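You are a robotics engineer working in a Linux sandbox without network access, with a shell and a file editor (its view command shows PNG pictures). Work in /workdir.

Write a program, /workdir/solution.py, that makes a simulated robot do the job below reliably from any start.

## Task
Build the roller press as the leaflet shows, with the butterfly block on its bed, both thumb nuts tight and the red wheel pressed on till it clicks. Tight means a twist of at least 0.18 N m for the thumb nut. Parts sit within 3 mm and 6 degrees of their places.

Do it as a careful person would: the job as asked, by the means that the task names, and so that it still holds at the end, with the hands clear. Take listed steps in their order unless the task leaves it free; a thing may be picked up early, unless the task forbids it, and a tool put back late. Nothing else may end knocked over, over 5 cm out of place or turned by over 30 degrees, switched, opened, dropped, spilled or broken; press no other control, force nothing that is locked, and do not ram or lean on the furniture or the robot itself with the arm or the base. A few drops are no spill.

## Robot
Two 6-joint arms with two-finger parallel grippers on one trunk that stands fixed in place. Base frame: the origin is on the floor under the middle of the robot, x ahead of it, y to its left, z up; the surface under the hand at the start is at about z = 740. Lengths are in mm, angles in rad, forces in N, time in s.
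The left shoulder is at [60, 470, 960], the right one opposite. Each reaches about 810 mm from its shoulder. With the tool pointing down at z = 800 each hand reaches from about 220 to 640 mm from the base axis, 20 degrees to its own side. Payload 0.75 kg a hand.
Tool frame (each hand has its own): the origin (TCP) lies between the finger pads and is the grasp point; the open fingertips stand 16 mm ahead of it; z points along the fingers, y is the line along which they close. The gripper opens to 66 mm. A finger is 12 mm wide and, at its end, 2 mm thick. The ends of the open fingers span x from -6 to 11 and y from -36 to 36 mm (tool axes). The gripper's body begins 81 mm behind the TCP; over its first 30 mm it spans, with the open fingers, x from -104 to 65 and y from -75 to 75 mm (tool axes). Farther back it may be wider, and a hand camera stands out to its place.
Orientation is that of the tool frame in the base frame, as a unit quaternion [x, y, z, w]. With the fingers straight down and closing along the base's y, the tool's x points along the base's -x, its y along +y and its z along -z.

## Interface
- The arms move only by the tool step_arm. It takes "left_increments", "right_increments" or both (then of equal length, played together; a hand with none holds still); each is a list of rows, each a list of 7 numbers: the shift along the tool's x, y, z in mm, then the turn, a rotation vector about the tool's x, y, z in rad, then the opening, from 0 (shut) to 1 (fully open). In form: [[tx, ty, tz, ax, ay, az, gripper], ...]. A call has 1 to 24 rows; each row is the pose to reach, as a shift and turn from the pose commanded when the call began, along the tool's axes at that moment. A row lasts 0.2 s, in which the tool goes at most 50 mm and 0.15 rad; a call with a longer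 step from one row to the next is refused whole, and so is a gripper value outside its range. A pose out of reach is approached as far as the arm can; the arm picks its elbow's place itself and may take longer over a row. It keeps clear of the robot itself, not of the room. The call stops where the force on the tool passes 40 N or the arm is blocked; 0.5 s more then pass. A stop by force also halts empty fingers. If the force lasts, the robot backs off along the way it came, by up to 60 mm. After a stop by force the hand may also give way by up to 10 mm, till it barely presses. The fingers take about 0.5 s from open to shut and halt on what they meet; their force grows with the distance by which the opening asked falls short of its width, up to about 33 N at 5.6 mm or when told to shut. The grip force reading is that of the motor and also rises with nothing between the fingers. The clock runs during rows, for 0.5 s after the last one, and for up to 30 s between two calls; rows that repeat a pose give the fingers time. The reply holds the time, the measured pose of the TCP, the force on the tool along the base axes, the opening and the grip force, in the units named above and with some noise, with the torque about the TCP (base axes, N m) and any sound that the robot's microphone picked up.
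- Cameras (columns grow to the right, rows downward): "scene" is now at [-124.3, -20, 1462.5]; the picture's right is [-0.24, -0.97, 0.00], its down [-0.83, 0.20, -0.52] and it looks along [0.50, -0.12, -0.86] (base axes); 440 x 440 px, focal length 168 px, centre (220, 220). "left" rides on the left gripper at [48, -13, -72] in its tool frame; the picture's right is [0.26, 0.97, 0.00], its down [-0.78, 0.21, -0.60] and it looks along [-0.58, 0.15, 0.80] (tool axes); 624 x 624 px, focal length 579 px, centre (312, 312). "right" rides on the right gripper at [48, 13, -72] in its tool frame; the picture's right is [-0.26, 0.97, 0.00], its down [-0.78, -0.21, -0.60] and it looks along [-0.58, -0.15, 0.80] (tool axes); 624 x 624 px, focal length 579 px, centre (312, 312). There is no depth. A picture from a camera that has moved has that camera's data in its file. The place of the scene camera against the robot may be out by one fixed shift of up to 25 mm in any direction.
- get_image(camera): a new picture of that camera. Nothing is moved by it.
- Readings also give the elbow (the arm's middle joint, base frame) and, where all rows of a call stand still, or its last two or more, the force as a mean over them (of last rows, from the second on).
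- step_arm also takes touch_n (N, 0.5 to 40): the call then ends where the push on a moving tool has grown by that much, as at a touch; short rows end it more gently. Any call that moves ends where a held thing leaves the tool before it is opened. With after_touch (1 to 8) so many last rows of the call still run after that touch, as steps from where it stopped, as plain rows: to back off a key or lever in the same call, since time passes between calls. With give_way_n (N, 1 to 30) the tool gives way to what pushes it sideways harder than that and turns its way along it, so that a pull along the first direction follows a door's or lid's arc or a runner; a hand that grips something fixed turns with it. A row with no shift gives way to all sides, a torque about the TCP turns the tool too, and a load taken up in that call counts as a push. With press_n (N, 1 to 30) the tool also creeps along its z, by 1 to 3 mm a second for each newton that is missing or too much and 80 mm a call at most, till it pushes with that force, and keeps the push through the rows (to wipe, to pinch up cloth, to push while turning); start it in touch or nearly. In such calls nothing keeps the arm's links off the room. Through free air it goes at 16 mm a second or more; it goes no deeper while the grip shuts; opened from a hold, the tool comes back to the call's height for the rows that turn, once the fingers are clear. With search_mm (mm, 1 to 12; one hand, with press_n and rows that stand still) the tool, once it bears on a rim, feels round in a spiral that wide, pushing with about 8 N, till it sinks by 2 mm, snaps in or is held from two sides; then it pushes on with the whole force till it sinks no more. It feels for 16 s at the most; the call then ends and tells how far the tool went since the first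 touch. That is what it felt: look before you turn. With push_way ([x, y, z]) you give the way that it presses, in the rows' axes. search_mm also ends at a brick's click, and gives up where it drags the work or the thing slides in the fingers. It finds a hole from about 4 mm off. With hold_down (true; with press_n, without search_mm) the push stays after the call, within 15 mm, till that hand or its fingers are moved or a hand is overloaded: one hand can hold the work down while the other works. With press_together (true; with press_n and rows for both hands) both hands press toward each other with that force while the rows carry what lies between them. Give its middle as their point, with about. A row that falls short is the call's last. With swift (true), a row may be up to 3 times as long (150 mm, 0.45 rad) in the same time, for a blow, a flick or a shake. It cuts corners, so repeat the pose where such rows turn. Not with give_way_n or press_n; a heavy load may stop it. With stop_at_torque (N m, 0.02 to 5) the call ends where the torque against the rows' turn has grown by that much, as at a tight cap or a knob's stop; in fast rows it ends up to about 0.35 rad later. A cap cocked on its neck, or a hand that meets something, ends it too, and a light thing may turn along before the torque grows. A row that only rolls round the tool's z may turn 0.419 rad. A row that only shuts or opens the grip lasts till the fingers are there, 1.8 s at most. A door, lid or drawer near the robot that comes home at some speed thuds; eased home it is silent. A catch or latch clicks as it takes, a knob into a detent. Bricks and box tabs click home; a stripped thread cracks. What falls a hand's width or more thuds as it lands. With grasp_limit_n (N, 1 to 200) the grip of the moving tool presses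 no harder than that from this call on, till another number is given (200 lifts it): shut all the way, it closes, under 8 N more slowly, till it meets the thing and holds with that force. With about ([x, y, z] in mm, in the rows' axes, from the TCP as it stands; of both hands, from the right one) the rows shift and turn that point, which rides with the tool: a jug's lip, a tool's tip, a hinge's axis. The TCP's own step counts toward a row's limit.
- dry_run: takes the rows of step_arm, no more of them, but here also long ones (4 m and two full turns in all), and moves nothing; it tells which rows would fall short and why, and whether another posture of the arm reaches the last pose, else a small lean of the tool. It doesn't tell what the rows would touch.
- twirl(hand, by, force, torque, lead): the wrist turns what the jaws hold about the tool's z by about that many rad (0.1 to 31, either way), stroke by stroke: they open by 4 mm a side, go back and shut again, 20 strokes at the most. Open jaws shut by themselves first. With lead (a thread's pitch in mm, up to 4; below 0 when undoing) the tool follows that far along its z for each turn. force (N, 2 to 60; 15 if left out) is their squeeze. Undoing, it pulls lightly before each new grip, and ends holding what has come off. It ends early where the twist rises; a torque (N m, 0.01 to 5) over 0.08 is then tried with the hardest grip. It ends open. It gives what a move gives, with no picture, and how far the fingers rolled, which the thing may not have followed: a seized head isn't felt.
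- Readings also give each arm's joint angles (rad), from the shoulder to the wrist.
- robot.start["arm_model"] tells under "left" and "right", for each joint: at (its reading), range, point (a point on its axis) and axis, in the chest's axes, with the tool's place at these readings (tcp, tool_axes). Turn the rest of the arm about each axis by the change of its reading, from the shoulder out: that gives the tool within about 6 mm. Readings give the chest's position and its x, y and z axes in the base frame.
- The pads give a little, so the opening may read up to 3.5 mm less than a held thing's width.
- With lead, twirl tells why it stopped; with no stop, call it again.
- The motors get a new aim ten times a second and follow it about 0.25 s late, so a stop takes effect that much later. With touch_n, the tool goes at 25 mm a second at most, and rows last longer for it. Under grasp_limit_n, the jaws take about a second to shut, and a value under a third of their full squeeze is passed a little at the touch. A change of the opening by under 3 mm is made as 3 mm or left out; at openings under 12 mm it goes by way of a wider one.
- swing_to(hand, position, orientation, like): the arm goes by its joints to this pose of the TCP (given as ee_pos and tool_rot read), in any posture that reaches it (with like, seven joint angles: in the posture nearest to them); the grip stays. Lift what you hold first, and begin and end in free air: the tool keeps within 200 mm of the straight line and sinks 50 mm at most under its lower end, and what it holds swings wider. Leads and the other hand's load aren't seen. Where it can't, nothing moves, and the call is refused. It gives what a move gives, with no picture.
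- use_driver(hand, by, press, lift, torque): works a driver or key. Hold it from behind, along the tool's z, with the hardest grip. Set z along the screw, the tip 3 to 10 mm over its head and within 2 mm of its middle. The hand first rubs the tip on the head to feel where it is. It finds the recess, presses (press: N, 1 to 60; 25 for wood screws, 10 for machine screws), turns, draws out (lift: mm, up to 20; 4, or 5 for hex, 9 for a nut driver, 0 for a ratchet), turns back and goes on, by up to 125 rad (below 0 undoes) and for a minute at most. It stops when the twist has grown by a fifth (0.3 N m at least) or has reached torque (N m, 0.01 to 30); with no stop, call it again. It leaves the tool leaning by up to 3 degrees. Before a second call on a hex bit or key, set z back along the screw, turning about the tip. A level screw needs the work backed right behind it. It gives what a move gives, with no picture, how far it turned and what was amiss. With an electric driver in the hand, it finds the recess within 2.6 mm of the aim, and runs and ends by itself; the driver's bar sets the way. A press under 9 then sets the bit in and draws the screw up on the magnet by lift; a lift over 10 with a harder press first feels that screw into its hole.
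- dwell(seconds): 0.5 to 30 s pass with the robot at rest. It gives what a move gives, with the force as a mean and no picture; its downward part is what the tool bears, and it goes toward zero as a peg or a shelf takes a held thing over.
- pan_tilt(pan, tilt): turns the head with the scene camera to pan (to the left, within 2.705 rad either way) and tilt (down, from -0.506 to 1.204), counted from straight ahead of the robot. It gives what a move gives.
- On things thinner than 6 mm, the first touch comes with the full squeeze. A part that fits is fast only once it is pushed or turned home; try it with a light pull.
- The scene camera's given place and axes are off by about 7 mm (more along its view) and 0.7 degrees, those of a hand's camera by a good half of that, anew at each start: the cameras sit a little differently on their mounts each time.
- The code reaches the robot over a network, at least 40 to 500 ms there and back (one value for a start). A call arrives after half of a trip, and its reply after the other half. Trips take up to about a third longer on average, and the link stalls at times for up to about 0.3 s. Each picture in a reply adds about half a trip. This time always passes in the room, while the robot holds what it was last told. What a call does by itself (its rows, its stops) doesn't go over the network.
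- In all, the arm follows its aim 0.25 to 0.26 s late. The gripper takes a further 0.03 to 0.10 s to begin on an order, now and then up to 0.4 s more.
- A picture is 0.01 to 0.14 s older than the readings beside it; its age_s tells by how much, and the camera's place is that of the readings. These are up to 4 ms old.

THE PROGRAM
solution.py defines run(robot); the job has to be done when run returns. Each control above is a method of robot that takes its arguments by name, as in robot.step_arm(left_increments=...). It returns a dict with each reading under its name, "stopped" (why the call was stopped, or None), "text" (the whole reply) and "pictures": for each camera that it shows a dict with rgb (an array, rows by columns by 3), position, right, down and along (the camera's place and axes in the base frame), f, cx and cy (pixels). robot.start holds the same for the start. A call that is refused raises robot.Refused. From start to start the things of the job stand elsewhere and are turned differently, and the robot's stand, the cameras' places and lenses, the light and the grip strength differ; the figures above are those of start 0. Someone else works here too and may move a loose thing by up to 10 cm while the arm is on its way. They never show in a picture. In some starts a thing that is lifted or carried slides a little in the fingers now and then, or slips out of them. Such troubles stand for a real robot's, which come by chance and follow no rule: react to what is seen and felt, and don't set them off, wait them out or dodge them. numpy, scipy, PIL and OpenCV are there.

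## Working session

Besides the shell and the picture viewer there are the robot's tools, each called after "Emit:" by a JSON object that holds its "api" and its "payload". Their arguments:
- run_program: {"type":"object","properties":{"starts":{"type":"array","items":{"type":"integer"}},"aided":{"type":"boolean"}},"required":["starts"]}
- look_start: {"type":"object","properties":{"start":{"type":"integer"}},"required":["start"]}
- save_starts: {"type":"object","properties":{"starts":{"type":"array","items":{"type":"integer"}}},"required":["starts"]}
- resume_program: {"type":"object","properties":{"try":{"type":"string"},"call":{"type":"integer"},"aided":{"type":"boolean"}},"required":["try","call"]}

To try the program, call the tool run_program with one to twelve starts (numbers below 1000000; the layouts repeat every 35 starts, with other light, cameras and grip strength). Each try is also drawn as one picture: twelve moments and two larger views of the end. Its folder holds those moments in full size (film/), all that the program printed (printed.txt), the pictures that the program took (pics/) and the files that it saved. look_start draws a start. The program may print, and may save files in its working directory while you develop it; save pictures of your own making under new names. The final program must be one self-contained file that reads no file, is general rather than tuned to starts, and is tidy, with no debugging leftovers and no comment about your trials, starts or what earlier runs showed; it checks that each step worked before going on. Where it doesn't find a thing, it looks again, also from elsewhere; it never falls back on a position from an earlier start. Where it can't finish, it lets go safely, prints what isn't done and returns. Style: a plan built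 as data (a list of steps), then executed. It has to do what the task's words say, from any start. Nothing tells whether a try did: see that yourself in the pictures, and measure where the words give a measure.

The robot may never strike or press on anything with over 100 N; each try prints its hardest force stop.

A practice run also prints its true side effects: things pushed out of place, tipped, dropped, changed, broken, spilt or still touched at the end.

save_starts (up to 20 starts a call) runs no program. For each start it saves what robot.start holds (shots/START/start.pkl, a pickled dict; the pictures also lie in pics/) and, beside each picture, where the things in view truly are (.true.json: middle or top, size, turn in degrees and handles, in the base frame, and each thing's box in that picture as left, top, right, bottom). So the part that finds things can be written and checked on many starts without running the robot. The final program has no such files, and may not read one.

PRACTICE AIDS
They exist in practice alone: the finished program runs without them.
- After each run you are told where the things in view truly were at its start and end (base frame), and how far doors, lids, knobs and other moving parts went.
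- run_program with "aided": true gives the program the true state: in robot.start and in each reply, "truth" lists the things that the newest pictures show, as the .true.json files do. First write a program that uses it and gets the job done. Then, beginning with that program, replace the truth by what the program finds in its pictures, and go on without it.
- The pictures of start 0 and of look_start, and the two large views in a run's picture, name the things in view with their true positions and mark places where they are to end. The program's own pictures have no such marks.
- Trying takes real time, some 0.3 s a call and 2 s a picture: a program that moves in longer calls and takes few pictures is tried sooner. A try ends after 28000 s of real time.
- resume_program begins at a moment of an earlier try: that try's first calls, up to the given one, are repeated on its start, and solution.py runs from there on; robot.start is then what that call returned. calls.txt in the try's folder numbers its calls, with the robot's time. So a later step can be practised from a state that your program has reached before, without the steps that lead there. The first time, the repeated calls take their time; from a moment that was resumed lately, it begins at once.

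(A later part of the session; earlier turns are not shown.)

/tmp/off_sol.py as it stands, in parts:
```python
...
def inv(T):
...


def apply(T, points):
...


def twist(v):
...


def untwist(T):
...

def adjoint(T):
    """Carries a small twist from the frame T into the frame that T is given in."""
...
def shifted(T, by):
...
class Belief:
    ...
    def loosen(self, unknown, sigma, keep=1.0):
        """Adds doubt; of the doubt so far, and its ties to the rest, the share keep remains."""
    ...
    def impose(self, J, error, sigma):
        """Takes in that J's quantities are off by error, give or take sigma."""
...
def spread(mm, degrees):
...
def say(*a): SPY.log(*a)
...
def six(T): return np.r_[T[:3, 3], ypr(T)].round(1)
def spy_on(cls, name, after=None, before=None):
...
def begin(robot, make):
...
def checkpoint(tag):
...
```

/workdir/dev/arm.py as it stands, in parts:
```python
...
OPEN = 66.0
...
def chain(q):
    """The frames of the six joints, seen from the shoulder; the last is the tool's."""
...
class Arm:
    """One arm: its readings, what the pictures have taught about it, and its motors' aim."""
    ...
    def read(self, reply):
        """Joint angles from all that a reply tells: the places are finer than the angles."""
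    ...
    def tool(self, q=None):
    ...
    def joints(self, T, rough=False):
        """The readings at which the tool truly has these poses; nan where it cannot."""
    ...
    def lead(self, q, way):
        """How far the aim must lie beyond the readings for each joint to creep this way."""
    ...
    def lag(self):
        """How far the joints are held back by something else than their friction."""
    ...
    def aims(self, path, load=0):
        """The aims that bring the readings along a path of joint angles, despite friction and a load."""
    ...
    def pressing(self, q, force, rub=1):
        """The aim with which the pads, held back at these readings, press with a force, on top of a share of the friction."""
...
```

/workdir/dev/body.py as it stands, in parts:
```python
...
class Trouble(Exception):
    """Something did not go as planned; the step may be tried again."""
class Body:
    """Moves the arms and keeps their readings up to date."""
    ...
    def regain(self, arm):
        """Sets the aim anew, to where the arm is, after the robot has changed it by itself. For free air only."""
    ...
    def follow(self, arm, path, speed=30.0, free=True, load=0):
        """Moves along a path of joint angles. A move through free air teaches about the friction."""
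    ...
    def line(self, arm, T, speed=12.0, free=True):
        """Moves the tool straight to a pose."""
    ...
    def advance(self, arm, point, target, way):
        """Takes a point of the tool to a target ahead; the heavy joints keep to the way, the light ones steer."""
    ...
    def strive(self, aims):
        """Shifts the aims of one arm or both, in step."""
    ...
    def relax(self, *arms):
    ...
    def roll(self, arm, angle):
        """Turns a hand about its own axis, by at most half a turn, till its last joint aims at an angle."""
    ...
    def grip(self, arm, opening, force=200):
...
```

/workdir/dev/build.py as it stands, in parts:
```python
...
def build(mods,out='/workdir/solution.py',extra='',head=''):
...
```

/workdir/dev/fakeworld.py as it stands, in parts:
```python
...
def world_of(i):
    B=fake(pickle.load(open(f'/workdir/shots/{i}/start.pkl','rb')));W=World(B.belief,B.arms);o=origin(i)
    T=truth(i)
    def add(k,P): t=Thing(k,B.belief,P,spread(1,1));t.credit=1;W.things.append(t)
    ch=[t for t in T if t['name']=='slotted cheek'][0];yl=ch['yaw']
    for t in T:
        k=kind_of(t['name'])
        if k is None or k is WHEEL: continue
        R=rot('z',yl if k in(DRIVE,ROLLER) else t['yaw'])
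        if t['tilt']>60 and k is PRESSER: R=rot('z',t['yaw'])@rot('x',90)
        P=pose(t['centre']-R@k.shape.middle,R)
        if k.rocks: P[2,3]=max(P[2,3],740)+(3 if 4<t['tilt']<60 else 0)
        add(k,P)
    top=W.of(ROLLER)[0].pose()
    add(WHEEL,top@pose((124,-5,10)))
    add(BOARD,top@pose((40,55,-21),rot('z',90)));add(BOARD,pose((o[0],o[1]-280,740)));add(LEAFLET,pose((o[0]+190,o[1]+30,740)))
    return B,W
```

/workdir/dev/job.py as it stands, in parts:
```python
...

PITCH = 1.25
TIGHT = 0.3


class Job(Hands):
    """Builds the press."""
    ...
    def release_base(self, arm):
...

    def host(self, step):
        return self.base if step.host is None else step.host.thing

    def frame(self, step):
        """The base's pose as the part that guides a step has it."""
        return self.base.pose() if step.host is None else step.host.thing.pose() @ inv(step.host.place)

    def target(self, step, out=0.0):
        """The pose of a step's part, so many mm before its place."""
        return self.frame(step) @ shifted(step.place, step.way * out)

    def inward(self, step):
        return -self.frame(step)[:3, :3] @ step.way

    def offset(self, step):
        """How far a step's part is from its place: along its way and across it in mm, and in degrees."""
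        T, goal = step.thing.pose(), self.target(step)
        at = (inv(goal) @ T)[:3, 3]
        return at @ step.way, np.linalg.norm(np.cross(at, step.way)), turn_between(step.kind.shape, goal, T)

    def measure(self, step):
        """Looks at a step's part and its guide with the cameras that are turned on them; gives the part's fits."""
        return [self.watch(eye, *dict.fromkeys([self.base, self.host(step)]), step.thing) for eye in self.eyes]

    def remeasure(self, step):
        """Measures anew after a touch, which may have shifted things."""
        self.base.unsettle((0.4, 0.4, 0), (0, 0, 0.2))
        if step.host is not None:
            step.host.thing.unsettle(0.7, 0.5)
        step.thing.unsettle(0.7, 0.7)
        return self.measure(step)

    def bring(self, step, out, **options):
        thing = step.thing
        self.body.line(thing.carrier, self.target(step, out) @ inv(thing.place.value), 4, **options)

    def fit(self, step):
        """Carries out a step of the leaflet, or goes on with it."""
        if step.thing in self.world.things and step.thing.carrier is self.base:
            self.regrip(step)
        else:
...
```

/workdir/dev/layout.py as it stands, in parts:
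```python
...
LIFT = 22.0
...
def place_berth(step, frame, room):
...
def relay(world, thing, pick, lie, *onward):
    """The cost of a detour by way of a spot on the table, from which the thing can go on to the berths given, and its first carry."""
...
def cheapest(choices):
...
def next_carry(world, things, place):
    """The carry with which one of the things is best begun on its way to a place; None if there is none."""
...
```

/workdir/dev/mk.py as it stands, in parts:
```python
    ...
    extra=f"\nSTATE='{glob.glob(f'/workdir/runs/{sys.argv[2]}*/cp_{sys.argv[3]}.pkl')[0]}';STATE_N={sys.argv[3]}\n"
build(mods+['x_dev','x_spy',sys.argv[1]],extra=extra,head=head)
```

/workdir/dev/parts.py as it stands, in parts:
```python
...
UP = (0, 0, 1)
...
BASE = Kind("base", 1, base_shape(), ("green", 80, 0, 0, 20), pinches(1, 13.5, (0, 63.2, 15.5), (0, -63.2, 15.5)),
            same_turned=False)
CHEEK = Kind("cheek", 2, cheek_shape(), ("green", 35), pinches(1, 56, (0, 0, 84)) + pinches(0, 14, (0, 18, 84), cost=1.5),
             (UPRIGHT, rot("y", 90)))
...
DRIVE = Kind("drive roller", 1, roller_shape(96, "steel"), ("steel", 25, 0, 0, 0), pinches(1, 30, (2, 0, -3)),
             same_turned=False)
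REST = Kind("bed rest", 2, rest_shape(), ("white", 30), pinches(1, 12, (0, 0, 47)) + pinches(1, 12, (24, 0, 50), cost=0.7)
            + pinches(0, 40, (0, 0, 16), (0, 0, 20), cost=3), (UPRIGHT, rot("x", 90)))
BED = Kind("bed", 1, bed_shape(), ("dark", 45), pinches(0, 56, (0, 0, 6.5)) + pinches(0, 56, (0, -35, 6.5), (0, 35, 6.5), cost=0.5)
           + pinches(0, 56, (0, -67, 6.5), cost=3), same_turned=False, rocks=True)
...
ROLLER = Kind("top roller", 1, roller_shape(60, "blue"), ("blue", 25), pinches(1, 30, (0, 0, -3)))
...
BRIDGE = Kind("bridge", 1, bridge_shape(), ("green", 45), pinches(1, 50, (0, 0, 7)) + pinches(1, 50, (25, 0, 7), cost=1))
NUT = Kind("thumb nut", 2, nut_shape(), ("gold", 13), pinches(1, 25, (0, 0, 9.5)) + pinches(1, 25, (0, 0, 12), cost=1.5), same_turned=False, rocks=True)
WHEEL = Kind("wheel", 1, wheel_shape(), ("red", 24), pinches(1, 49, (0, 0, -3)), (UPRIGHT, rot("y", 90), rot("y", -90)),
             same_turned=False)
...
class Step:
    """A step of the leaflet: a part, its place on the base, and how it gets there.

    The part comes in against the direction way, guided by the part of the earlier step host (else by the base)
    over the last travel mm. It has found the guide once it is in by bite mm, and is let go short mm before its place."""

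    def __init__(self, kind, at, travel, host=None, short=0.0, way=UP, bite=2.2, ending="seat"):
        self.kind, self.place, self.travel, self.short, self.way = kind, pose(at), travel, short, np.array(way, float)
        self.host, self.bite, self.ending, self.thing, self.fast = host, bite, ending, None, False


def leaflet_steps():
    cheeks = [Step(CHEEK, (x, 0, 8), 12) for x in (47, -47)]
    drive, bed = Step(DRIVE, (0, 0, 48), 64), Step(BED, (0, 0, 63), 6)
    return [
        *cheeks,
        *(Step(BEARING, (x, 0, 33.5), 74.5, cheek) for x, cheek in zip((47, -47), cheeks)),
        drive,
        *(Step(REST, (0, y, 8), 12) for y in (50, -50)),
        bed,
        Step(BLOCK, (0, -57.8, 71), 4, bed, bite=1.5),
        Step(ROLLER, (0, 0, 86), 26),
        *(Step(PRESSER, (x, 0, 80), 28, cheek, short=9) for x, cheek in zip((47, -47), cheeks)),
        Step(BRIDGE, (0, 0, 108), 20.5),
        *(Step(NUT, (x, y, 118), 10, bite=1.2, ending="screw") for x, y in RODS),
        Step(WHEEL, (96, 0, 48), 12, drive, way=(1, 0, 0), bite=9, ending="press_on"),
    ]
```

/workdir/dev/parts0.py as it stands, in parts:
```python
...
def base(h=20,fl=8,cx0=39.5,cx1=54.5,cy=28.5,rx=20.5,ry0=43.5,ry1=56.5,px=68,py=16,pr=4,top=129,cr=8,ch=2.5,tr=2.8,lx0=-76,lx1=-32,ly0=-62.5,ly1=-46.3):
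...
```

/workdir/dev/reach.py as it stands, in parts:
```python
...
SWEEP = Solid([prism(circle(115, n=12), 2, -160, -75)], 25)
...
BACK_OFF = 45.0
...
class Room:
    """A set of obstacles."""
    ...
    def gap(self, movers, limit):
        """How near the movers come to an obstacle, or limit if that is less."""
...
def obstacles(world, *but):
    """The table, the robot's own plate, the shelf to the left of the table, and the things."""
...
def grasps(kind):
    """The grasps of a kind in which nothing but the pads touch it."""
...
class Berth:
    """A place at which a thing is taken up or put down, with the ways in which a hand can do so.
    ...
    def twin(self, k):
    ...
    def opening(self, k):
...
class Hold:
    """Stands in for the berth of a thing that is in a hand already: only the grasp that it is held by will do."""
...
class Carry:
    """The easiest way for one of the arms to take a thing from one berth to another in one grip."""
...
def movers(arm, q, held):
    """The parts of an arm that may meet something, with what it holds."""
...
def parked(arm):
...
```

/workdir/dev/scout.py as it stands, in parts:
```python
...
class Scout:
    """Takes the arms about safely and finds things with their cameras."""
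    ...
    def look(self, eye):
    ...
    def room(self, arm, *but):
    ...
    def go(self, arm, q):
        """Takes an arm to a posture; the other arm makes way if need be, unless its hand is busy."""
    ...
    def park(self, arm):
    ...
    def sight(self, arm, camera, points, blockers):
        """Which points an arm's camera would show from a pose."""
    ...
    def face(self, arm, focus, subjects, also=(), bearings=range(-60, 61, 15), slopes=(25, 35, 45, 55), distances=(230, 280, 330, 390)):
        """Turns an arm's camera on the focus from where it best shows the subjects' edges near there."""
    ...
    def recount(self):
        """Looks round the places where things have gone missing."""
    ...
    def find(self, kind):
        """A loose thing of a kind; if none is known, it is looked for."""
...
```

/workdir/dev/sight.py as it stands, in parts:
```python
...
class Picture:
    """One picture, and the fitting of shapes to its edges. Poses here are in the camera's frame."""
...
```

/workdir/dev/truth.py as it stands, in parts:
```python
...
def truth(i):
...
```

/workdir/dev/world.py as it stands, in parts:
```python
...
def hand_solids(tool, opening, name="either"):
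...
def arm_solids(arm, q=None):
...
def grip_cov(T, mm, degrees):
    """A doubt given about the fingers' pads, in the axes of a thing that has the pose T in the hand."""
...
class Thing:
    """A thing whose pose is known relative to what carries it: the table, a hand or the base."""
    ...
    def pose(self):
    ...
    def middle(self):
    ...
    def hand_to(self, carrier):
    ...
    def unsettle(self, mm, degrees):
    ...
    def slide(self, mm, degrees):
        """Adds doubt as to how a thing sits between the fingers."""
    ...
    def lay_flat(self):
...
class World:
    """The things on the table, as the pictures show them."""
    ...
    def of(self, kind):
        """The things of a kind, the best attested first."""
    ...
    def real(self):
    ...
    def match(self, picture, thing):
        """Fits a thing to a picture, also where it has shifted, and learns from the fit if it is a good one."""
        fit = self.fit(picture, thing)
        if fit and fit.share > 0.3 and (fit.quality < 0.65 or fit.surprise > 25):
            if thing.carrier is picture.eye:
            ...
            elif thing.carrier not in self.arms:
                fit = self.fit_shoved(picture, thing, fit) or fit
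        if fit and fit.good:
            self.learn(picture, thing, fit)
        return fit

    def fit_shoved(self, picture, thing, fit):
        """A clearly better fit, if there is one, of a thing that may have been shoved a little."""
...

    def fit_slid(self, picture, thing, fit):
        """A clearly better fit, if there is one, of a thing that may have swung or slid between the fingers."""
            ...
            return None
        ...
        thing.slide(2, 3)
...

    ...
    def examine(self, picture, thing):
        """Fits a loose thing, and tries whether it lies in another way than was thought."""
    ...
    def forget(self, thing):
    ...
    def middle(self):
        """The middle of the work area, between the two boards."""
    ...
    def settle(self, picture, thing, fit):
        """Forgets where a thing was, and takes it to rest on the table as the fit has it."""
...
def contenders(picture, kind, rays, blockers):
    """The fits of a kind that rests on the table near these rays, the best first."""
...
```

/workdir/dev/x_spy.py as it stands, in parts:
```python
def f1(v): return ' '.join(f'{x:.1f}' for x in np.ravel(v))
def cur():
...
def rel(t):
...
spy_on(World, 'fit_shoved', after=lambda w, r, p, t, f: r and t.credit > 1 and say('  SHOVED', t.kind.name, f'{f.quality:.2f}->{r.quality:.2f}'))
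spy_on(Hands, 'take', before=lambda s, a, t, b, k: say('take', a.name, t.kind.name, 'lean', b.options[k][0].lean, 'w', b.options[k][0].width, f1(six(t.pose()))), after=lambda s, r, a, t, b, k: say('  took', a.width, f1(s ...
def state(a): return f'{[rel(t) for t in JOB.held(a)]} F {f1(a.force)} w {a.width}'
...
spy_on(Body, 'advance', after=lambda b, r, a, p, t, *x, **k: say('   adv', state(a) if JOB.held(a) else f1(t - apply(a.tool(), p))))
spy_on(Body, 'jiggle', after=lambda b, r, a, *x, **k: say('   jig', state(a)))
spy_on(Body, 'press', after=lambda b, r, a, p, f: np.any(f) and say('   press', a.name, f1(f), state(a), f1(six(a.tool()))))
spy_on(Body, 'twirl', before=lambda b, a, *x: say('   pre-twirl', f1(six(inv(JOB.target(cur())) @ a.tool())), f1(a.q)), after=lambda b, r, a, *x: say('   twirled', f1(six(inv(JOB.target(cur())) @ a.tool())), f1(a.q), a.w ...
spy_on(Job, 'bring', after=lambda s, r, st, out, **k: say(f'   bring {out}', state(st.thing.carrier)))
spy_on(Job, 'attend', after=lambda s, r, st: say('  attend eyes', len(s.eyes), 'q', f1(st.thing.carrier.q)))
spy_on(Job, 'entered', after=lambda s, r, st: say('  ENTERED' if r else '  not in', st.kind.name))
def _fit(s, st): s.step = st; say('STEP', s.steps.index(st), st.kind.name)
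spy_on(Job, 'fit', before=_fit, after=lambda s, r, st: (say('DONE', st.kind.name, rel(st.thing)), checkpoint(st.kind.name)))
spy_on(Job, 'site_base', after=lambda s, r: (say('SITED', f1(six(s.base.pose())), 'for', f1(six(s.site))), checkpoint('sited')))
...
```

```bash
cd /workdir/dev
cat > hands.py <<'E'
from scout import *


class Hands(Scout):
    """Takes things up and puts them down, by sight."""

    def watch(self, eye, *things):
        """Takes a picture and measures the things in it; gives the fit of the last."""
        picture = self.look(eye)
        return [self.world.match(picture, thing) for thing in things][-1]

    def inspect(self, eye, thing):
        """Makes sure from close by that a loose thing lies as was thought."""
        before = thing.pose()
        fit = self.world.examine(self.look(eye), thing)
        if fit is None or fit.quality < 0.33:
            self.world.forget(thing)
            raise Trouble(f"the {thing.kind.name} is not where it was")
        if unlike(thing.shape, before, thing.pose(), 12, 15):
            raise Trouble(f"the {thing.kind.name} lies otherwise than it seemed")

    def clasp(self, arm, thing, berth, k):
        """Shuts a hand on a thing as an option of its berth has it; gives the tool's pose in the thing's frame."""
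        grasp = berth.options[k][0]
        hand = berth.twin(k) @ grasp.T
        ready = lambda back: thing.pose() @ hand @ pose((0, 0, -back))
        self.go(arm, arm.joints(ready(BACK_OFF)))
        (self.inspect if thing.carrier is None else self.watch)(arm, thing)
        arm.opening = berth.opening(k)
        self.body.line(arm, ready(18), 6)
        self.watch(arm, thing)
        self.body.line(arm, ready(0), 5)
        miss = np.linalg.norm((inv(ready(0)) @ arm.tool())[:3, 3] * (1, 0.6, 0.6))
        if miss > 6:
            raise Trouble(f"the hand does not get to the {thing.kind.name}")
        if miss > 1.5:
            self.body.advance(arm, (0, 0, 0), ready(0)[:3, 3], ready(0)[:3, 2])
        self.body.relax(arm)
        self.body.grip(arm, 0)
        if not -5 < arm.width - grasp.width < 2.5:
            thing.unsettle(5, 10)
            raise Trouble(f"the {thing.kind.name} is not between the fingers")
        return hand

    def take(self, arm, thing, berth, k):
        """Takes hold of a thing, which the fingers draw square and into their middle."""
        hand = self.clasp(arm, thing, berth, k)
        thing.hand_to(arm)
        thing.width, thing.opening, thing.way_out = arm.width, berth.opening(k), berth.way
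        self.belief.loosen(thing.place, grip_cov(inv(hand), (0.7, 3, 0.7), (4, 1.5, 4)))
        J = np.zeros((6, len(self.belief.cov)))
        J[:, thing.place.at] = adjoint(thing.place.value)
        self.belief.impose(J, -untwist(thing.place.value @ hand), spread((1e3, 0.5, 1e3), (1, 1e3, 1)))

    def check_grip(self, arm, thing, hold):
        """Makes sure that a thing is still between the fingers, and about as it was planned for."""
        if arm.width < thing.width - 6:
            raise Trouble(f"the {thing.kind.name} has slipped out")
        thing.slide(1, 1.5)
        self.watch(arm, thing)
        if unlike(thing.shape, hold, thing.place.value, 7, 10):
            raise Trouble(f"the {thing.kind.name} has slid in the fingers")

    def release(self, arm, opening, carrier=None):
        """Lets go of what a hand holds, and draws the hand back."""
        self.body.relax(arm)
        for thing in self.held(arm):
            thing.hand_to(carrier)
        self.body.grip(arm, opening)
        self.body.line(arm, arm.tool() @ pose((0, 0, -BACK_OFF)), 8)
        self.body.grip(arm, OPEN)

    def carry(self, carry):
        """Takes a thing up, if it is not in the hand yet, and brings it to the start of its way into a berth."""
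        arm, thing, place = carry.arm, carry.thing, carry.place
        loose = thing.carrier is None
        if loose:
            self.take(arm, thing, carry.pick, carry.taking)
            thing.turn(carry.pick.twin(carry.taking))
        thing.turn(inv(place.twin(carry.putting)))
        hold = thing.place.value
        if loose:
            self.body.line(arm, shifted(arm.tool(), (0, 0, LIFT)), 6, free=False)
            self.draw_back(arm)
            self.check_grip(arm, thing, hold)
        self.go(arm, arm.joints(shifted(place.T, place.way * place.travel) @ inv(thing.place.value)))
        self.check_grip(arm, thing, hold)
        thing.opening, thing.way_out = place.opening(carry.putting), place.way

    def set_down(self, carry):
        """Stands a held thing on the spot that it hangs over."""
        arm, thing = carry.arm, carry.thing
        self.body.line(arm, shifted(carry.place.T, (0, 0, -2.5)) @ inv(thing.place.value), 4, free=False)
        self.release(arm, thing.opening)
        thing.unsettle(2, 3)
        self.world.examine(self.look(arm), thing)

    def draw_back(self, arm):
        """Takes a hand, with what it holds, clear of the things that it is among."""
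        for _ in range(4):
            held = self.held(arm)
            if self.room(arm).gap(movers(arm, arm.q, held), 2) >= 2:
                return
            self.body.line(arm, shifted(arm.tool(), 22 * (held[0].way_out if held else -arm.tool()[:3, 2])), 6, free=False)

    def haul(self, arm, base, stops):
        """Drags the base over the table through some poses."""
        hold = inv(base.place.value)
        for T in stops:
            for _ in range(3):
                self.body.follow(arm, [arm.joints(T @ hold)], 6, free=False, load=0.9 * arm.lag())
                if np.linalg.norm(untwist(inv(T @ hold) @ arm.tool()) / spread(14, 9)) < 1:
                    break
            else:
                return

    def observe(self, arm, thing, host, poses):
        """Turns the other hand's camera on a held thing at the first of its poses to come, clear of them all."""
        also = [(SWEEP, T @ inv(thing.place.value)) for T in poses if thing.kind is NUT] + arm_solids(arm)
        also += [solid for T in poses for solid in hand_solids(T @ inv(thing.place.value), OPEN, arm.name)]
        focus = apply(poses[0], thing.shape.middle * (1, 1, 0))
        return self.face(self.body.other(arm), focus, [(thing.shape, poses[0]), (host.shape, host.pose())], also)


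def turn_between(shape, A, B):
    """The angle in degrees between two poses of a shape."""
    if shape.spin is not None:
        return np.degrees(np.arccos(min(A[:3, shape.spin] @ B[:3, shape.spin], 1)))
    return np.degrees(np.linalg.norm(untwist(inv(A) @ B)[3:]))


def unlike(shape, A, B, mm, degrees):
    """Whether two poses of a shape differ by more than so much."""
    return np.linalg.norm(apply(A, shape.middle) - apply(B, shape.middle)) > mm or turn_between(shape, A, B) > degrees
E
python3 - <<'E'
s=open('job.py').read()
head=s[:s.index('    def host(self, step):')]
head=head.replace('''PITCH = 1.25
TIGHT = 0.3
''','''import contextlib

PITCH = 1.25
STROKE = 2.8
SNUG, TIGHT = 0.1, 0.3
''')
body='''    def host(self, step):
        return self.base if step.host is None else step.host.thing

    def frame(self, step):
        """The base's pose, put right across a step's way by the part that guides it."""
        T = self.base.pose()
        guided = T if step.host is None else step.host.thing.pose() @ inv(step.host.place)
        way = guided[:3, :3] @ step.way
        return shifted(guided, way * (way @ ((T - guided) @ step.place)[:3, 3]))

    def target(self, step, out=0.0):
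        """The pose of a step's part, so many mm before its place."""
        return self.frame(step) @ shifted(step.place, step.way * out)

    def inward(self, step):
        return -self.frame(step)[:3, :3] @ step.way

    def aside(self, step):
        """How far, and to which side, a step's part is off its way."""
        at, way = (step.thing.pose() - self.target(step))[:3, 3], self.inward(step)
        return at - way * (at @ way)

    def offset(self, step):
        """How far a step's part is from its place: along its way and across it in mm, and in degrees."""
        T, goal = step.thing.pose(), self.target(step)
        return (goal - T)[:3, 3] @ self.inward(step), np.linalg.norm(self.aside(step)), turn_between(step.kind.shape, goal, T)

    def measure(self, step):
        """Looks at a step's part and its guide with the cameras that are turned on them; gives the part's fits."""
        before = self.base.pose()
        fits = [self.watch(eye, *dict.fromkeys([self.base, self.host(step)]), step.thing) for eye in self.eyes]
        if unlike(BASE.shape, before, self.base.pose(), 20, 15):
            raise Trouble("the base has moved")
        return fits

    def remeasure(self, step):
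        """Measures anew after a touch, which may have shifted things."""
        thing = step.thing
        self.base.unsettle((1, 1, 0), (0, 0, 0.5))
        if step.host is not None:
            step.host.thing.unsettle(1, 1.5)
        if thing.carrier in self.body.arms:
            thing.slide(0.7, 1.5)
            self.belief.loosen(thing.carrier.slack, spread(0.8, 0.2))
        else:
            thing.unsettle(1.2, 1.2)
        return self.measure(step)

    def bring(self, step, out, free=True):
        thing = step.thing
        self.body.line(thing.carrier, self.target(step, out) @ inv(thing.place.value), 4, free)

    def is_in(self, step):
        return step.thing in self.world.things and step.thing.carrier is self.base

    def fit(self, step):
        """Carries out a step of the leaflet, or goes on with it."""
        if self.is_in(step):
            self.regrip(step)
        else:
            self.fetch(step)
            self.insert(step)
        step.thing.credit = 2
        getattr(self, step.ending)(step)
        if not self.sits(step):
            raise Trouble(f"the {step.kind.name} does not sit right")

    def confirm(self, step):
        """Looks again at a part that a later step may have nudged, and sets it right if need be."""
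        thing = step.thing
        if self.is_in(step):
            self.eyes = [arm for arm in self.body.arms if self.face(arm, thing.middle(), [(thing.shape, thing.pose())])]
            if self.sits(step):
                return
        self.fit(step)

    def fetch(self, step):
        """Brings a part to the start of its way in, by way of a spot on the table if one grip will not do."""
        self.recount()
        if step.thing not in self.world.things:
            step.thing = None
            self.find(step.kind)
        for _ in range(4):
            things = [step.thing] if step.thing else self.loose(step.kind)
            place = place_berth(step, self.frame(step), Room(obstacles(self.world, step.thing)))
            carry = next_carry(self.world, things, place)
            if carry is None:
                break
            step.thing = carry.thing
            self.carry(carry)
            if carry.place.T is place.T:
                return
            self.set_down(carry)
        raise Trouble(f"no way to grip the {step.kind.name}")

    def grip_for(self, step, arms, also=()):
        """The arm, the berth and its option with which a part that is in the press is best gripped."""
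        thing = step.thing
        berth = Berth(step.kind, thing.pose(), -self.inward(step), 0, Room(obstacles(self.world, thing) + list(also)), 7)
        carry = Carry(thing, berth, berth, arms)
        if carry.cost == np.inf:
            raise Trouble(f"no way to grip the {step.kind.name}")
        return carry.arm, thing, berth, carry.taking

    def regrip(self, step):
        """Takes hold again of a part that is on its guide, but not home."""
        self.take(*self.grip_for(step, self.body.arms))
        self.attend(step, self.offset(step)[0] + 3)

    def attend(self, step, out):
        """Turns both cameras on a part in the hand and its guide, for its way in from so many mm before its place."""
        arm = step.thing.carrier
        seen = self.observe(arm, step.thing, self.host(step), [self.target(step, out), self.target(step, step.short)])
        self.eyes = [self.body.other(arm)] * seen + [arm]
        self.measure(step)

    def insert(self, step):
        """Lines a part up before its guide and tries it in, aiming a little otherwise after each miss."""
        self.attend(step, step.travel + 4)
        allowance = np.zeros(3)
        for attempt in range(12):
            self.line_up(step)
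            scatter = 0.5 * (attempt > 1) * np.cross(self.dice.normal(size=3), self.inward(step))
            if self.enter(step, allowance + scatter):
                return
            allowance = np.clip(allowance - 0.4 * self.aside(step), -1.5, 1.5)
            self.body.relax(step.thing.carrier)
            self.bring(step, step.travel + 11, free=False)
            self.remeasure(step)
        raise Trouble(f"the {step.kind.name} does not go in")

    def line_up(self, step):
        for out in (7, 5, 3.5):
            self.bring(step, step.travel + out)
            self.measure(step)
            along, across, turn = self.offset(step)
            if across < 2 and turn < 0.8 and along < step.travel + 9:
                break

    def enter(self, step, aside):
        """Pushes a part lightly into its guide's mouth, and a little harder if it catches there. False if it stays out."""
        thing = step.thing
        for beyond in (3, 7):
            goal = self.target(step, max(step.travel - step.bite - beyond, step.short))[:3, 3] + aside
            self.body.advance(thing.carrier, thing.place.value[:3, 3], goal, self.inward(step))
            self.remeasure(step)
            along, across, _ = self.offset(step)
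            depth = step.travel - along
            if not step.bite - 1.4 < depth < step.bite:
                break
        return depth >= step.bite and across < 3.5

    def seat(self, step):
        """Lowers a part along its guide till it sits, and lets go."""
        thing, beyond = step.thing, 0.5
        for tries_left in (3, 2, 1, 0):
            self.bring(step, step.short - beyond, free=False)
            self.remeasure(step)
            along, across, _ = self.offset(step)
            if across > 1.3 and tries_left:
                self.body.relax(thing.carrier)
                self.bring(step, min(step.short + 3, step.travel - step.bite), free=False)
            elif along > step.short + 1.5:
                beyond += 3
            else:
                break
        self.release(thing.carrier, thing.opening, self.base)
        self.expect(step, step.short + 2)

    def expect(self, step, mm):
        """Takes it that a part has gone on by so much toward its place."""
        step.thing.place.value = shifted(step.thing.place.value, -step.way * np.clip(self.offset(step)[0], 0, mm))

    def screw(self, step):
        """Runs a nut down its rod stroke by stroke, and tightens it."""
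        nut, arm = step.thing, step.thing.carrier
        nut.hand_to(self.base)
        self.body.relax(arm)
        self.wind_back(arm)
        for _ in range(14):
            snug = self.wind_on(step, arm)
            self.body.relax(arm)
            self.body.grip(arm, nut.width + 9)
            self.wind_back(arm)
            self.expect(step, PITCH * STROKE / np.pi)
            self.remeasure(step)
            self.centre_on(step, arm)
            if snug:
                self.tighten(step, arm)
                self.release(arm, nut.width + 9)
                return
        raise Trouble(f"the {step.kind.name} does not run down")

    def wind_back(self, arm):
        self.body.roll(arm, (arm.aim[5] - STROKE) / 2)
        self.body.roll(arm, -STROKE)

    def bear_down(self, step, arm, squeeze, push):
        self.body.grip(arm, 0, squeeze)
        if abs(arm.width - step.thing.width) > 4:
            raise Trouble(f"the {step.kind.name} is not between the fingers")
        self.body.strive({arm: arm.pressing(arm.q, push * self.inward(step))})

    def wind_on(self, step, arm):
        """Turns a nut on by a stroke in a grip so light that it slips at the seat. True if the nut has come there."""
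        self.bear_down(step, arm, 8, 2)
        for angle in np.linspace(-STROKE, STROKE, 3 if self.offset(step)[0] > 2 else 17)[1:]:
            self.body.roll(arm, angle)
            if abs(arm.twist) > SNUG:
                return True
        return False

    def centre_on(self, step, arm):
        """Sets the open fingers square round a nut."""
        T = arm.tool()
        upright = twist(np.r_[0, 0, 0, np.cross(T[:3, 2], self.inward(step))]) @ T
        goal = pose((self.target(step, self.offset(step)[0]) @ grasps(NUT)[0].T)[:3, 3], upright[:3, :3])
        if np.linalg.norm(untwist(inv(T) @ goal) / spread(1.3, 1.5)) > 1:
            self.body.line(arm, goal, 4)
            self.body.relax(arm)

    def tighten(self, step, arm):
        self.bear_down(step, arm, 200, 8)
        for _ in range(60):
            self.body.roll(arm, arm.aim[5] + 0.03)
            if abs(arm.twist) > TIGHT:
                return
        raise Trouble(f"the {step.kind.name} does not get tight")

    def press_on(self, step):
        """Pushes the wheel on while the other hand holds the press by its bridge, and sets the roller back in the middle."""
        wheel, arm = step.thing, step.thing.carrier
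        if not step.fast:
            other = self.body.other(arm)
            bridge = next(earlier for earlier in self.steps if earlier.kind is BRIDGE)
            self.body.relax(arm)
            self.clasp(*self.grip_for(bridge, [other], arm_solids(arm)))
            self.push_home(step, arm, other)
            self.release(other, other.opening + other.width + 8)
            wheel.slide(2, 2)
            self.base.unsettle((3, 3, 0), (0, 0, 2))
            step.host.thing.unsettle(2, 1)
            self.attend(step, 0)
        for _ in range(5):
            off = (self.target(step.host) - step.host.thing.pose())[:3, 3] @ self.inward(step)
            if abs(off) < 1.2:
                break
            before = arm.tool()[:3, 3]
            self.body.advance(arm, (0, 0, 0), before + off * self.inward(step), self.inward(step))
            self.body.relax(arm)
            step.host.thing.unsettle(2, 1)
            self.remeasure(step)
        self.release(arm, wheel.opening, self.base)

    def push_home(self, step, arm, other):
        """Pushes a part harder and harder against the other hand till it clicks."""
        way, start, stand, clicks = self.inward(step), arm.tool(), other.q, self.body.clicks
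        for force in range(4, 37, 4):
            gone = (arm.tool() - start)[:3, 3] @ way
            q = arm.joints(shifted(start, gone * way))
            if self.body.clicks > clicks or gone > 25 or np.isnan(q).any():
                break
            brace = -0.8 * max(force - 5, 0) * way - 8 * np.array(UP)
            self.body.strive({arm: arm.pressing(q, force * way), other: other.pressing(stand, brace, rub=0)})
        self.body.relax(arm, other)
        step.fast = self.body.clicks > clicks
        if not step.fast:
            raise Trouble(f"the {step.kind.name} does not click")

    def sits(self, step):
        """Whether a part is seen to sit in its place. One that has come off its guide counts as loose again."""
        thing = step.thing
        fits = [fit for fit in self.remeasure(step) if fit and fit.share > 0.25]
        along, across, turn = self.offset(step)
        if fits and max(fit.quality for fit in fits) < 0.3:
            self.world.forget(thing)
            return False
        if across > 8 or turn > 12 or along > step.travel - step.bite + 1:
            thing.hand_to(None)
            thing.credit = 1
            return False
        return step.fast or abs(along) < 2.2 and across < 2.2 and turn < 4

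    def recover(self):
        """Brings the hands into a state from which any step can begin."""
        self.body.relax(*self.body.arms)
        for arm in self.body.arms:
            for thing in self.held(arm):
                if thing is self.base:
                    self.release_base(arm)
                elif arm.width < thing.width - 6:
                    self.world.forget(thing)
                elif thing.credit > 1:
                    self.release(arm, thing.opening, self.base)
            if not self.held(arm) and arm.opening < OPEN:
                self.release(arm, min(max(arm.width + 7 * (arm.opening == 0), 4), OPEN))
        for arm in self.body.arms:
            self.draw_back(arm)
            if arm.adrift and self.park(arm):
                with contextlib.suppress(self.robot.Refused):
                    self.body.regain(arm)

    def persist(self, action, *things, tries=8):
        """Does something, if need be several times over. False if it does not come off."""
        for attempt in range(tries):
            try:
                if attempt:
                    self.recover()
                action(*things)
                return True
            except (Trouble, self.robot.Refused) as trouble:
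                print(f"Trying again: {trouble}")
        return False

    def stand_clear(self):
        """Puts down whatever is in a hand, and takes the arms away."""
        self.recover()
        for arm in self.body.arms:
            for thing in self.held(arm):
                carry = cheapest(relay(self.world, thing, Hold(thing), lie) for lie in thing.kind.lies)[1]
                if carry is None:
                    raise Trouble(f"no spot for the {thing.kind.name}")
                self.carry(carry)
                self.set_down(carry)
        if not all([self.park(arm) for arm in self.body.arms]):
            raise Trouble("no clear path away from the press")
'''
open('job.py','w').write(head+body.replace("other.opening + other.width + 8","other.width + 8"))
s=open('parts.py').read()
s=s.replace('''and is let go short mm before its place."""

    def __init__(self, kind, at, travel, host=None, short=0.0, way=UP, bite=2.2, ending="seat"):''','''and is let go short mm before its place.
    It may nudge the parts of some earlier steps."""

    def __init__(self, kind, at, travel, host=None, short=0.0, way=UP, bite=2.2, ending="seat", nudges=()):''')
s=s.replace("self.host, self.bite, self.ending, self.thing, self.fast = host, bite, ending, None, False","self.host, self.bite, self.ending, self.nudges = host, bite, ending, nudges\n        self.thing, self.fast = None, False")
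s=s.replace('''Step(BED, (0, 0, 63), 6)
''','''Step(BED, (0, 0, 63), 6)
    top = Step(ROLLER, (0, 0, 86), 26, nudges=[bed])
''').replace('''        Step(ROLLER, (0, 0, 86), 26),
''','''        top,
''').replace("cheek, short=9)","cheek, short=9, nudges=[top])").replace('bite=9, ending="press_on")','bite=9, ending="press_on", nudges=[bed])')
open('parts.py','w').write(s)
s=open('world.py').read()
s=s.replace('''                fit = self.fit_shoved(picture, thing, fit) or fit
        if fit and fit.good:''','''                fit = self.fit_shoved(picture, thing, fit) or fit
        if fit and thing.kind is BASE and thing.credit > 1 and fit.share > 0.25 and fit.edges < 0.3:
            self.retrieve(picture, thing)
        elif fit and fit.good:''')
s=s.replace('''    def fit_slid(self''','''    def retrieve(self, picture, base):
        """Seeks the base round about where it was, after it has been pushed far."""
        C, before = picture.pose(), base.pose()
        ray = apply(inv(C) @ before, BASE.patch)
        for fit in contenders(picture, BASE, [ray / ray[2]], picture.covers):
            if fit.edges > 0.5 and (C @ fit.T)[:3, 0] @ before[:3, 0] > 0:
                self.settle(picture, base, fit)
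                base.lay_flat()
                base.credit = 2
                return

    def fit_slid(self''')
open('world.py','w').write(s)
E
cat > main.py <<'E'
from job import *


def plan_for(job):
    """The whole job as a list of steps: what each is to achieve, the action, and what that acts on."""
    plan = [("find the base", job.get_bearings), ("find the parts", job.survey), ("bring the base within reach", job.site_base)]
    for step in job.steps:
        plan.append((f"fit the {step.kind.name}", job.fit, step))
        plan += [(f"confirm the {earlier.kind.name}'s place", job.confirm, earlier) for earlier in step.nudges]
    return plan


def run(robot):
    job = Job(robot)
    plan = plan_for(job)
    while plan and job.persist(*plan[0][1:]):
        plan.pop(0)
    clear = job.persist(job.stand_clear, tries=3)
    undone = [name for name, *_ in plan] + ["take the hands clear"] * (not clear)
    print("Not done: " + "; ".join(undone) if undone else "The press is built.")
E
python3 - <<'E'
s=open('x_spy.py').read()
import re
L=s.split('\n');o=[]
for l in L:
    if any(k in l for k in ("'jiggle'","Body, 'press'","'twirl'","'entered'","Hands, 'take'","Job, 'bring'","Job, 'attend'","def _fit","Job, 'fit'")): continue
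    o.append(l)
s='\n'.join(o)+'''
def lean(T): return round(np.degrees(np.arccos(-T[2, 2])))
spy_on(Hands, 'clasp', before=lambda s, a, t, b, k: say('take', a.name, t.kind.name, 'lean', lean(b.tools[k]), 'w', b.options[k][0].width, f1(six(t.pose()))), after=lambda s, r, a, t, b, k: say('  took', a.width, f1(six(inv(a.tool()) @ t.pose() @ r))))
spy_on(Job, 'bring', after=lambda s, r, st, out, *a, **k: say(f'   bring {out}', state(st.thing.carrier)))
spy_on(Job, 'attend', after=lambda s, r, st, out: say('  attend eyes', len(s.eyes), 'q', f1(st.thing.carrier.q)))
spy_on(Job, 'enter', after=lambda s, r, st, a: say('  ENTERED' if r else '  not in', st.kind.name, f1(a)))
spy_on(World, 'retrieve', after=lambda w, r, p, b: say('RETRIEVE', f1(six(b.pose()))))
def tool_off(a): return f1(six(inv(JOB.target(cur())) @ a.tool()))
spy_on(Body, 'roll', after=lambda b, r, a, x: say(f'    roll {x:.2f} q {a.q[5]:.3f} tw {a.twist:.3f} w {a.width} F', f1(a.force), '|', tool_off(a)))
spy_on(Job, 'wind_on', after=lambda s, r, st, a: say('  stroke', r))
spy_on(Job, 'tighten', after=lambda s, r, st, a: say('  TIGHT', f'{a.twist:.3f}'))
def _strive(b, r, aims):
    if len(aims) > 1 and cur() is not None and cur().kind is WHEEL: say('   push', *[f'{a.name[0]} F {f1(a.force @ JOB.base.pose()[:3, :3])} at {tool_off(a)} w {a.width}' for a in aims])
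spy_on(Body, 'strive', after=_strive)
def _fit(s, st): s.step = st; say('STEP', s.steps.index(st), st.kind.name)
spy_on(Job, 'fit', before=_fit, after=lambda s, r, st: (say('DONE', st.kind.name, rel(st.thing)), checkpoint(st.kind.name)))
def _confirm(s, st): s.step = st; say('CONFIRM', st.kind.name)
spy_on(Job, 'confirm', before=_confirm, after=lambda s, r, st: say('OK', st.kind.name, rel(st.thing)))
for name in ('screw', 'press_on'): spy_on(Job, name, before=lambda s, st: checkpoint('before ' + st.ending))
'''
open('x_spy.py','w').write(s)
s=open('mk.py').read()
s=s.replace("build(mods+['x_dev'","build(mods+['main','x_dev'")
open('mk.py','w').write(s)
E
cat > x_try.py <<'E'
START = int((re.findall(r'start(\d+)', os.getcwd()) or [0])[-1])
LIMIT = 2000
def run(robot):
    S = begin(robot, Job)
    plan = plan_for(S)
    try:
        S.at = getattr(S, 'at', -1) + 0
        for S.at in range(max(S.at, 0), len(plan)):
            if SPY.clock > LIMIT or not S.persist(*plan[S.at][1:], tries=4): say('GIVE UP'); break
        else: S.at += 1
        S.persist(S.stand_clear, tries=2)
    except Exception: say(traceback.format_exc()); print(traceback.format_exc()[-300:])
    print('left:', len(plan) - S.at, plan[S.at][0] if S.at < len(plan) else '')
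E
cat > flow.py <<'E'
"""Flow test with a perfect kinematic robot and no vision:  python3 flow.py layouts..."""
from fakeworld import *
from main import *
import job as J, hands as H, traceback
class F: quality=.8;share=.8;good=True;surprise=0
World.match=World.examine=lambda s,p,t:F
Scout.look=lambda s,e:None
Arm.pressing=lambda s,q,f,rub=1:s.aim
Arm.at_ease=lambda s:s.aim
Arm.learn=lambda *a:None
Body.regain=lambda s,a:setattr(a,'adrift',False)
Arm.lag=lambda s:np.zeros(6)
LOG=[]
def send(self,aims,**k):
    for a,rows in aims.items():
        P=chain(np.array([a.aim,*rows]))[-1]
        d=np.array([untwist(inv(x)@y) for x,y in zip(P,P[1:])])
        pure=abs(d[:,:5]).max()<1e-6
        assert np.linalg.norm(d[:,:3],axis=1).max()<50 and np.linalg.norm(d[:,3:],axis=1).max()<(.41 if pure else .15),'row too long'
        assert not pure or abs(rows[-1][5]-a.aim[5])<3.1
        S.clock+=.2*len(rows)+.8*(1+len(rows)//24)
        a.aim=rows[-1];q=a.aim
        for _ in range(3): q=a.aim-a.lead(q,a.way)
        a.q=q
        if a.opening==0: a.width=a.want
        else: a.width=a.opening
        names=[x.name for x in traceback.extract_stack()]
        a.twist=0
        if 'wind_on' in names and S.offset(S.step)[0]<.5 and a.q[5]>0: a.twist=.15
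        if 'tighten' in names: a.twist=.35
        if 'push_home' in names: self.clicks+=1
        if not S.held(a) and not {'travel','clasp','grip','relax','push_home','screw'}&set(names):
            g=S.room(a).gap(movers(a,a.q,[]),2)
            if g<.5: LOG.append(f'!{names[-4]}{g:.1f}')
Body.send=send
tk=Hands.clasp
def clasp(s,a,t,b,k):
    a.want=b.options[k][0].width;LOG.append(f'{a.name[0]}{np.degrees(np.arccos(-b.tools[k][2,2])):.0f}');return tk(s,a,t,b,k)
Hands.clasp=clasp
at=Job.attend
def attend(s,st,out):
    at(s,st,out);LOG.append(f'q{st.thing.carrier.q[2]:.2f}'+('' if len(s.eyes)>1 else '-BLIND'))
Job.attend=attend
for i in map(int,sys.argv[1:]):
    t0=time.time();B,W=world_of(i)
    class R:
        start=B.robot.start
        class Refused(Exception): pass
    S=Job(R);S.body,S.world,S.belief,S.clock=B,W,B.belief,0
    S.lenses={a:Picture(R.start['pictures'][a.name],a,[]) for a in B.arms}
    W.of(BASE)[0].place.value[2,3]=742
    for a in B.arms: a.adrift=False;B.follow(a,[parked(a)])
    W.stands=[apply(t.pose(),t.shape.corners) for t in W.real() if t.kind in (CHEEK,REST,DRIVE,ROLLER,WHEEL,BED,BRIDGE)]
    LOG.clear();ok=True
    for name,action,*st in plan_for(S)[2:]:
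        if st: S.step=st[0]
        if name.startswith('fit'):
            st0=st[0];LOG.append('|'+st0.kind.name[:2])
            if not S.loose(st0.kind):
                t=Thing(st0.kind,S.belief,st0.place,spread(1,1));t.carrier=S.base;t.credit=2;W.things.append(t);st0.thing=t;LOG.append('?');continue
        if not (ok:=S.persist(action,*st,tries=2)): break
    S.persist(S.stand_clear,tries=1)
    print(i,ok,' '.join(LOG),f'{S.clock:.0f}s cpu{time.time()-t0:.0f}',flush=True)
E
sed -i "s/R=rot('z',t\['yaw'\])@rot('x',90)/R=rot('z',t['yaw'])@rot('y',90)/" fakeworld.py
(timeout 500 python3 flow.py 1 0 7 > /tmp/f1.txt 2>&1 &  timeout 500 python3 flow.py 8 4 30 > /tmp/f2.txt 2>&1; wait); cat /tmp/f1.txt /tmp/f2.txt
```

```text
1 True r0 |ch l0 q1.17 |ch l20 q0.97 |be l20 q0.79 |be l20 q0.52 |dr l0 q0.82 |be l0 q1.05 |be l10 q0.89 |be r10 q1.00 |bu r20 q0.73 |to l10 q1.04 |pr r10 q0.92 |pr r10 q1.67 |br r0 q1.31 |th r0 q0.96 |th r0 q1.59 |wh l15 q1.57 r30 q1.45 1126s cpu28
Trying again: no clear path for the left arm
Trying again: no clear path for the left arm
0 False r10 |ch l10 l10 81s cpu10
/workdir/dev/flow.py:38: RuntimeWarning: invalid value encountered in arccos
  a.want=b.options[k][0].width;LOG.append(f'{a.name[0]}{np.degrees(np.arccos(-b.tools[k][2,2])):.0f}');return tk(s,a,t,b,k)
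7 True r10 |ch l10 q0.85 |ch l0 q1.20 |be l20 q0.72 |be l20 q0.90 |dr l0 q1.04 |be l10 q0.98 |be l20 q1.43 |be r20 q1.58 |bu r0 q1.45 |to l0 q0.92 |pr r10 q1.59 |pr r10 r50 r0 q0.93 |br r0 q1.26 |th r0 q1.51 |th rnan q0.81 |wh l20 r18 q1.98 l20 q1.89 1239s cpu36
Trying again: no way to grip the bed rest
Trying again: no way to grip the bed rest
8 False r10 |ch l20 q0.89 |ch l20 r20 q1.21 |be l20 q0.77 |be l0 r30 q1.62 |dr l0 q0.64 |be l30 r20 q1.40 |be 496s cpu21
/workdir/dev/flow.py:38: RuntimeWarning: invalid value encountered in arccos
  a.want=b.options[k][0].width;LOG.append(f'{a.name[0]}{np.degrees(np.arccos(-b.tools[k][2,2])):.0f}');return tk(s,a,t,b,k)
4 True r0 |ch l10 q0.97 |ch l0 q1.32 |be l20 q0.95 |be l20 q1.08 |dr l0 q0.78 |be l0 q0.88 |be l20 q1.54 |be r20 q1.45 |bu r0 q1.31 |to l0 q1.03 |pr r10 q1.47 |pr r10 q0.84 |br rnan q1.11 |th r0 q1.40 |th ? |wh l10 r25 q1.54 l0 q1.46 999s cpu27
30 True r0 |ch l60 q1.14 |ch l20 q0.85 |be l20 r20 q1.90 |be l20 q1.00 |dr l0 q1.14 |be l20 q0.93 |be l40 r0 q1.93 |be r20 q2.16 |bu r0 q1.93 |to l10 q0.81 |pr r10 q1.75 |pr r50 r10 q1.50 |br r0 q1.62 |th r0 q1.43 |th r0 q1.77 |wh r20 q1.26 l30 q1.35 1274s cpu36
```

```bash
cd /workdir/dev
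cat > /tmp/t.py <<'E'
import sys
sys.argv=['x']
src=open('flow.py').read()
src=src.replace("for i in map(int,sys.argv[1:]):","for i in [0]:").replace("if not (ok:=S.persist(action,*st,tries=2)): break","action(*st)")
import traceback
try: exec(src)
except Exception: traceback.print_exc()
tb=sys.last_traceback if hasattr(sys,'last_traceback') else None
a=S.body.left
print(a.q,S.body.right.q,S.body.right.opening,LOG)
st=S.step
print(st.thing.pose())
place=place_berth(st,S.frame(st),Room(obstacles(S.world,st.thing)))
c=next_carry(S.world,S.loose(CHEEK),place)
print(c.cost,c.pick.tools[c.taking], c.pick.crowding[c.taking])
T=c.pick.tools[c.taking]@pose((0,0,-45))
q=a.joints(T);print(q)
R=S.room(a)
for s,P in movers(a,q,[]): print(R.gap([(s,P)],30))
for up in range(30,181,30): print(up,a.joints(shifted(T,(0,0,up))))
E
python3 - < /tmp/t.py 2>&1 | tail -40
```

```text
  File "<stdin>", line 6, in <module>
  File "<string>", line 61, in <module>
  File "/workdir/dev/job.py", line 123, in fit
    self.fetch(step)
    ~~~~~~~~~~^^^^^^
  File "/workdir/dev/job.py", line 152, in fetch
    self.carry(carry)
    ~~~~~~~~~~^^^^^^^
  File "/workdir/dev/hands.py", line 78, in carry
    self.take(arm, thing, carry.pick, carry.taking)
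    ~~~~~~~~~^^^^^^^^^^^^^^^^^^^^^^^^^^^^^^^^^^^^^^
  File "/workdir/dev/hands.py", line 47, in take
    hand = self.clasp(arm, thing, berth, k)
  File "<string>", line 38, in clasp
  File "/workdir/dev/hands.py", line 27, in clasp
    self.go(arm, arm.joints(ready(BACK_OFF)))
    ~~~~~~~^^^^^^^^^^^^^^^^^^^^^^^^^^^^^^^^^^
  File "/workdir/dev/scout.py", line 40, in go
    raise Trouble(f"no clear path for the {arm.name} arm")
body.Trouble: no clear path for the left arm
[-0.96  0.38  1.36 -0.02  1.34  0.61] [ 0.2  -0.4   2.11  0.    1.44  0.2 ] 66.0 ['r10', '|ch', 'l10']
[[  0.   1.   0. 602.]
 [ -1.   0.   0. 270.]
 [  0.   0.   1. 746.]
 [  0.   0.   0.   1.]]
0.30234418143251657 [[ -0.     1.     0.   602.  ]
 [  0.98   0.    -0.17 267.6 ]
 [ -0.17   0.    -0.98 841.37]
 [  0.     0.     0.     1.  ]] 0.0
[-0.29  0.86  0.8  -0.17  1.43  1.3 ]
23.21786811024809
23.21786811024809
6.1220387077815985
11.997771948229968
30 [-0.29  0.85  0.72 -0.17  1.52  1.29]
60 [-0.29  0.86  0.6  -0.17  1.63  1.27]
90 [-0.29  0.93  0.36 -0.17  1.79  1.24]
120 [nan nan nan nan nan nan]
150 [nan nan nan nan nan nan]
180 [nan nan nan nan nan nan]
```

```bash
cd /workdir/dev; grep -n "take.*bed rest" ../runs/026_start{0,8}/log.txt | head; ls ../runs/026_start0/*.jpg | head -50 | tr '\n' ' '; cat sh.py; python3 - <<'E'
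from truth import *
for i in (0,8): print([(t['name'],t['centre'],t['yaw']) for t in truth(i) if 'rest' in t['name'] or 'cheek' in t['name']])
E
```

```text
../runs/026_start0/log.txt:13:[124 259] take left bed rest lean 20 w 12 574.2 105.2 745.6 0.9 0.2 89.6
../runs/026_start0/log.txt:50:[165 316] take left bed rest lean -30 w 40 631.6 104.3 745.5 -1.2 0.6 89.1
../runs/026_start8/log.txt:17:[122 264] take left bed rest lean 30 w 12 620.5 189.2 745.2 -0.4 0.4 94.1
../runs/026_start8/log.txt:60:[173 356] take left bed rest lean 30 w 40 677.7 193.3 744.8 -2.6 1.1 93.5
../runs/026_start8/log.txt:66:[187 384] take left bed rest lean 40 w 40 675.4 194.7 746.6 6.7 -1.0 94.8
../runs/026_start0/o0007.jpg ../runs/026_start0/o0010.jpg ../runs/026_start0/o0013.jpg ../runs/026_start0/o0016.jpg ../runs/026_start0/o0020.jpg ../runs/026_start0/o0023.jpg ../runs/026_start0/o0026.jpg ../runs/026_start0/o0030.jpg ../runs/026_start0/o0033.jpg ../runs/026_start0/o0036.jpg ../runs/026_start0/o0039.jpg ../runs/026_start0/o0042.jpg ../runs/026_start0/o0045.jpg ../runs/026_start0/o0048.jpg ../runs/026_start0/o0051.jpg ../runs/026_start0/o0054.jpg ../runs/026_start0/o0057.jpg ../runs/026_start0/o0060.jpg ../runs/026_start0/o0063.jpg ../runs/026_start0/o0066.jpg ../runs/026_start0/o0069.jpg ../runs/026_start0/o0072.jpg ../runs/026_start0/o0075.jpg ../runs/026_start0/o0078.jpg ../runs/026_start0/o0081.jpg ../runs/026_start0/o0084.jpg ../runs/026_start0/o0087.jpg ../runs/026_start0/o0090.jpg ../runs/026_start0/o0092.jpg ../runs/026_start0/o0121.jpg ../runs/026_start0/o0124.jpg ../runs/026_start0/o0127.jpg ../runs/026_start0/o0129.jpg ../runs/026_start0/o0135.jpg ../runs/026_start0/o0139.jpg ../runs/026_start0/o0142.jpg ../runs/026_start0/o0143.jpg ../runs/026_start0/o0145.jpg ../runs/026_start0/o0146.jpg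 ../runs/026_start0/o0148.jpg ../runs/026_start0/o0149.jpg ../runs/026_start0/o0151.jpg ../runs/026_start0/o0152.jpg ../runs/026_start0/o0154.jpg ../runs/026_start0/o0155.jpg ../runs/026_start0/o0157.jpg ../runs/026_start0/o0158.jpg ../runs/026_start0/o0164.jpg ../runs/026_start0/o0165.jpg ../runs/026_start0/o0169.jpg import sys,glob
from PIL import Image,ImageDraw
# sh.py RUN cols size n1 n2 ... (or last:N)
run,cols,size=sys.argv[1],int(sys.argv[2]),int(sys.argv[3])
f=sorted(glob.glob(f'/workdir/runs/{run}*/o*.jpg'));sel=[]
for a in sys.argv[4:]:
    if a.startswith('last:'): sel+=f[-int(a[5:]):]
    elif '-' in a: lo,hi=map(int,a.split('-'));sel+=[p for p in f if lo<=int(p[-8:-4])<=hi]
    else: sel+=[p for p in f if int(p[-8:-4])==int(a)]
W=Image.new('RGB',(cols*size,(len(sel)+cols-1)//cols*size))
for i,p in enumerate(sel):
    m=Image.open(p).resize((size,size),Image.LANCZOS);ImageDraw.Draw(m).text((3,3),p[-8:-4],fill=(255,255,0));W.paste(m,(i%cols*size,i//cols*size))
W.save('/tmp/a.png')
[('slotted cheek', [602.0, 270.0, 796.0], -90.0), ('bed rest', [627.0, 110.0, 777.0], -90.0), ('slotted cheek', [602.0, 205.0, 796.0], -90.0), ('bed rest', [572.0, 110.0, 777.0], -90.0)]
[('slotted cheek', [639.0, 348.0, 796.0], -86.0), ('bed rest', [675.0, 190.0, 777.0], -86.0), ('slotted cheek', [643.0, 283.0, 796.0], -86.0), ('bed rest', [620.0, 186.0, 777.0], -86.0)]
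```

```bash
cd /workdir/dev; python3 sh.py 026_start8 2 760 121 125 176 179
```

```text
(no output)
```

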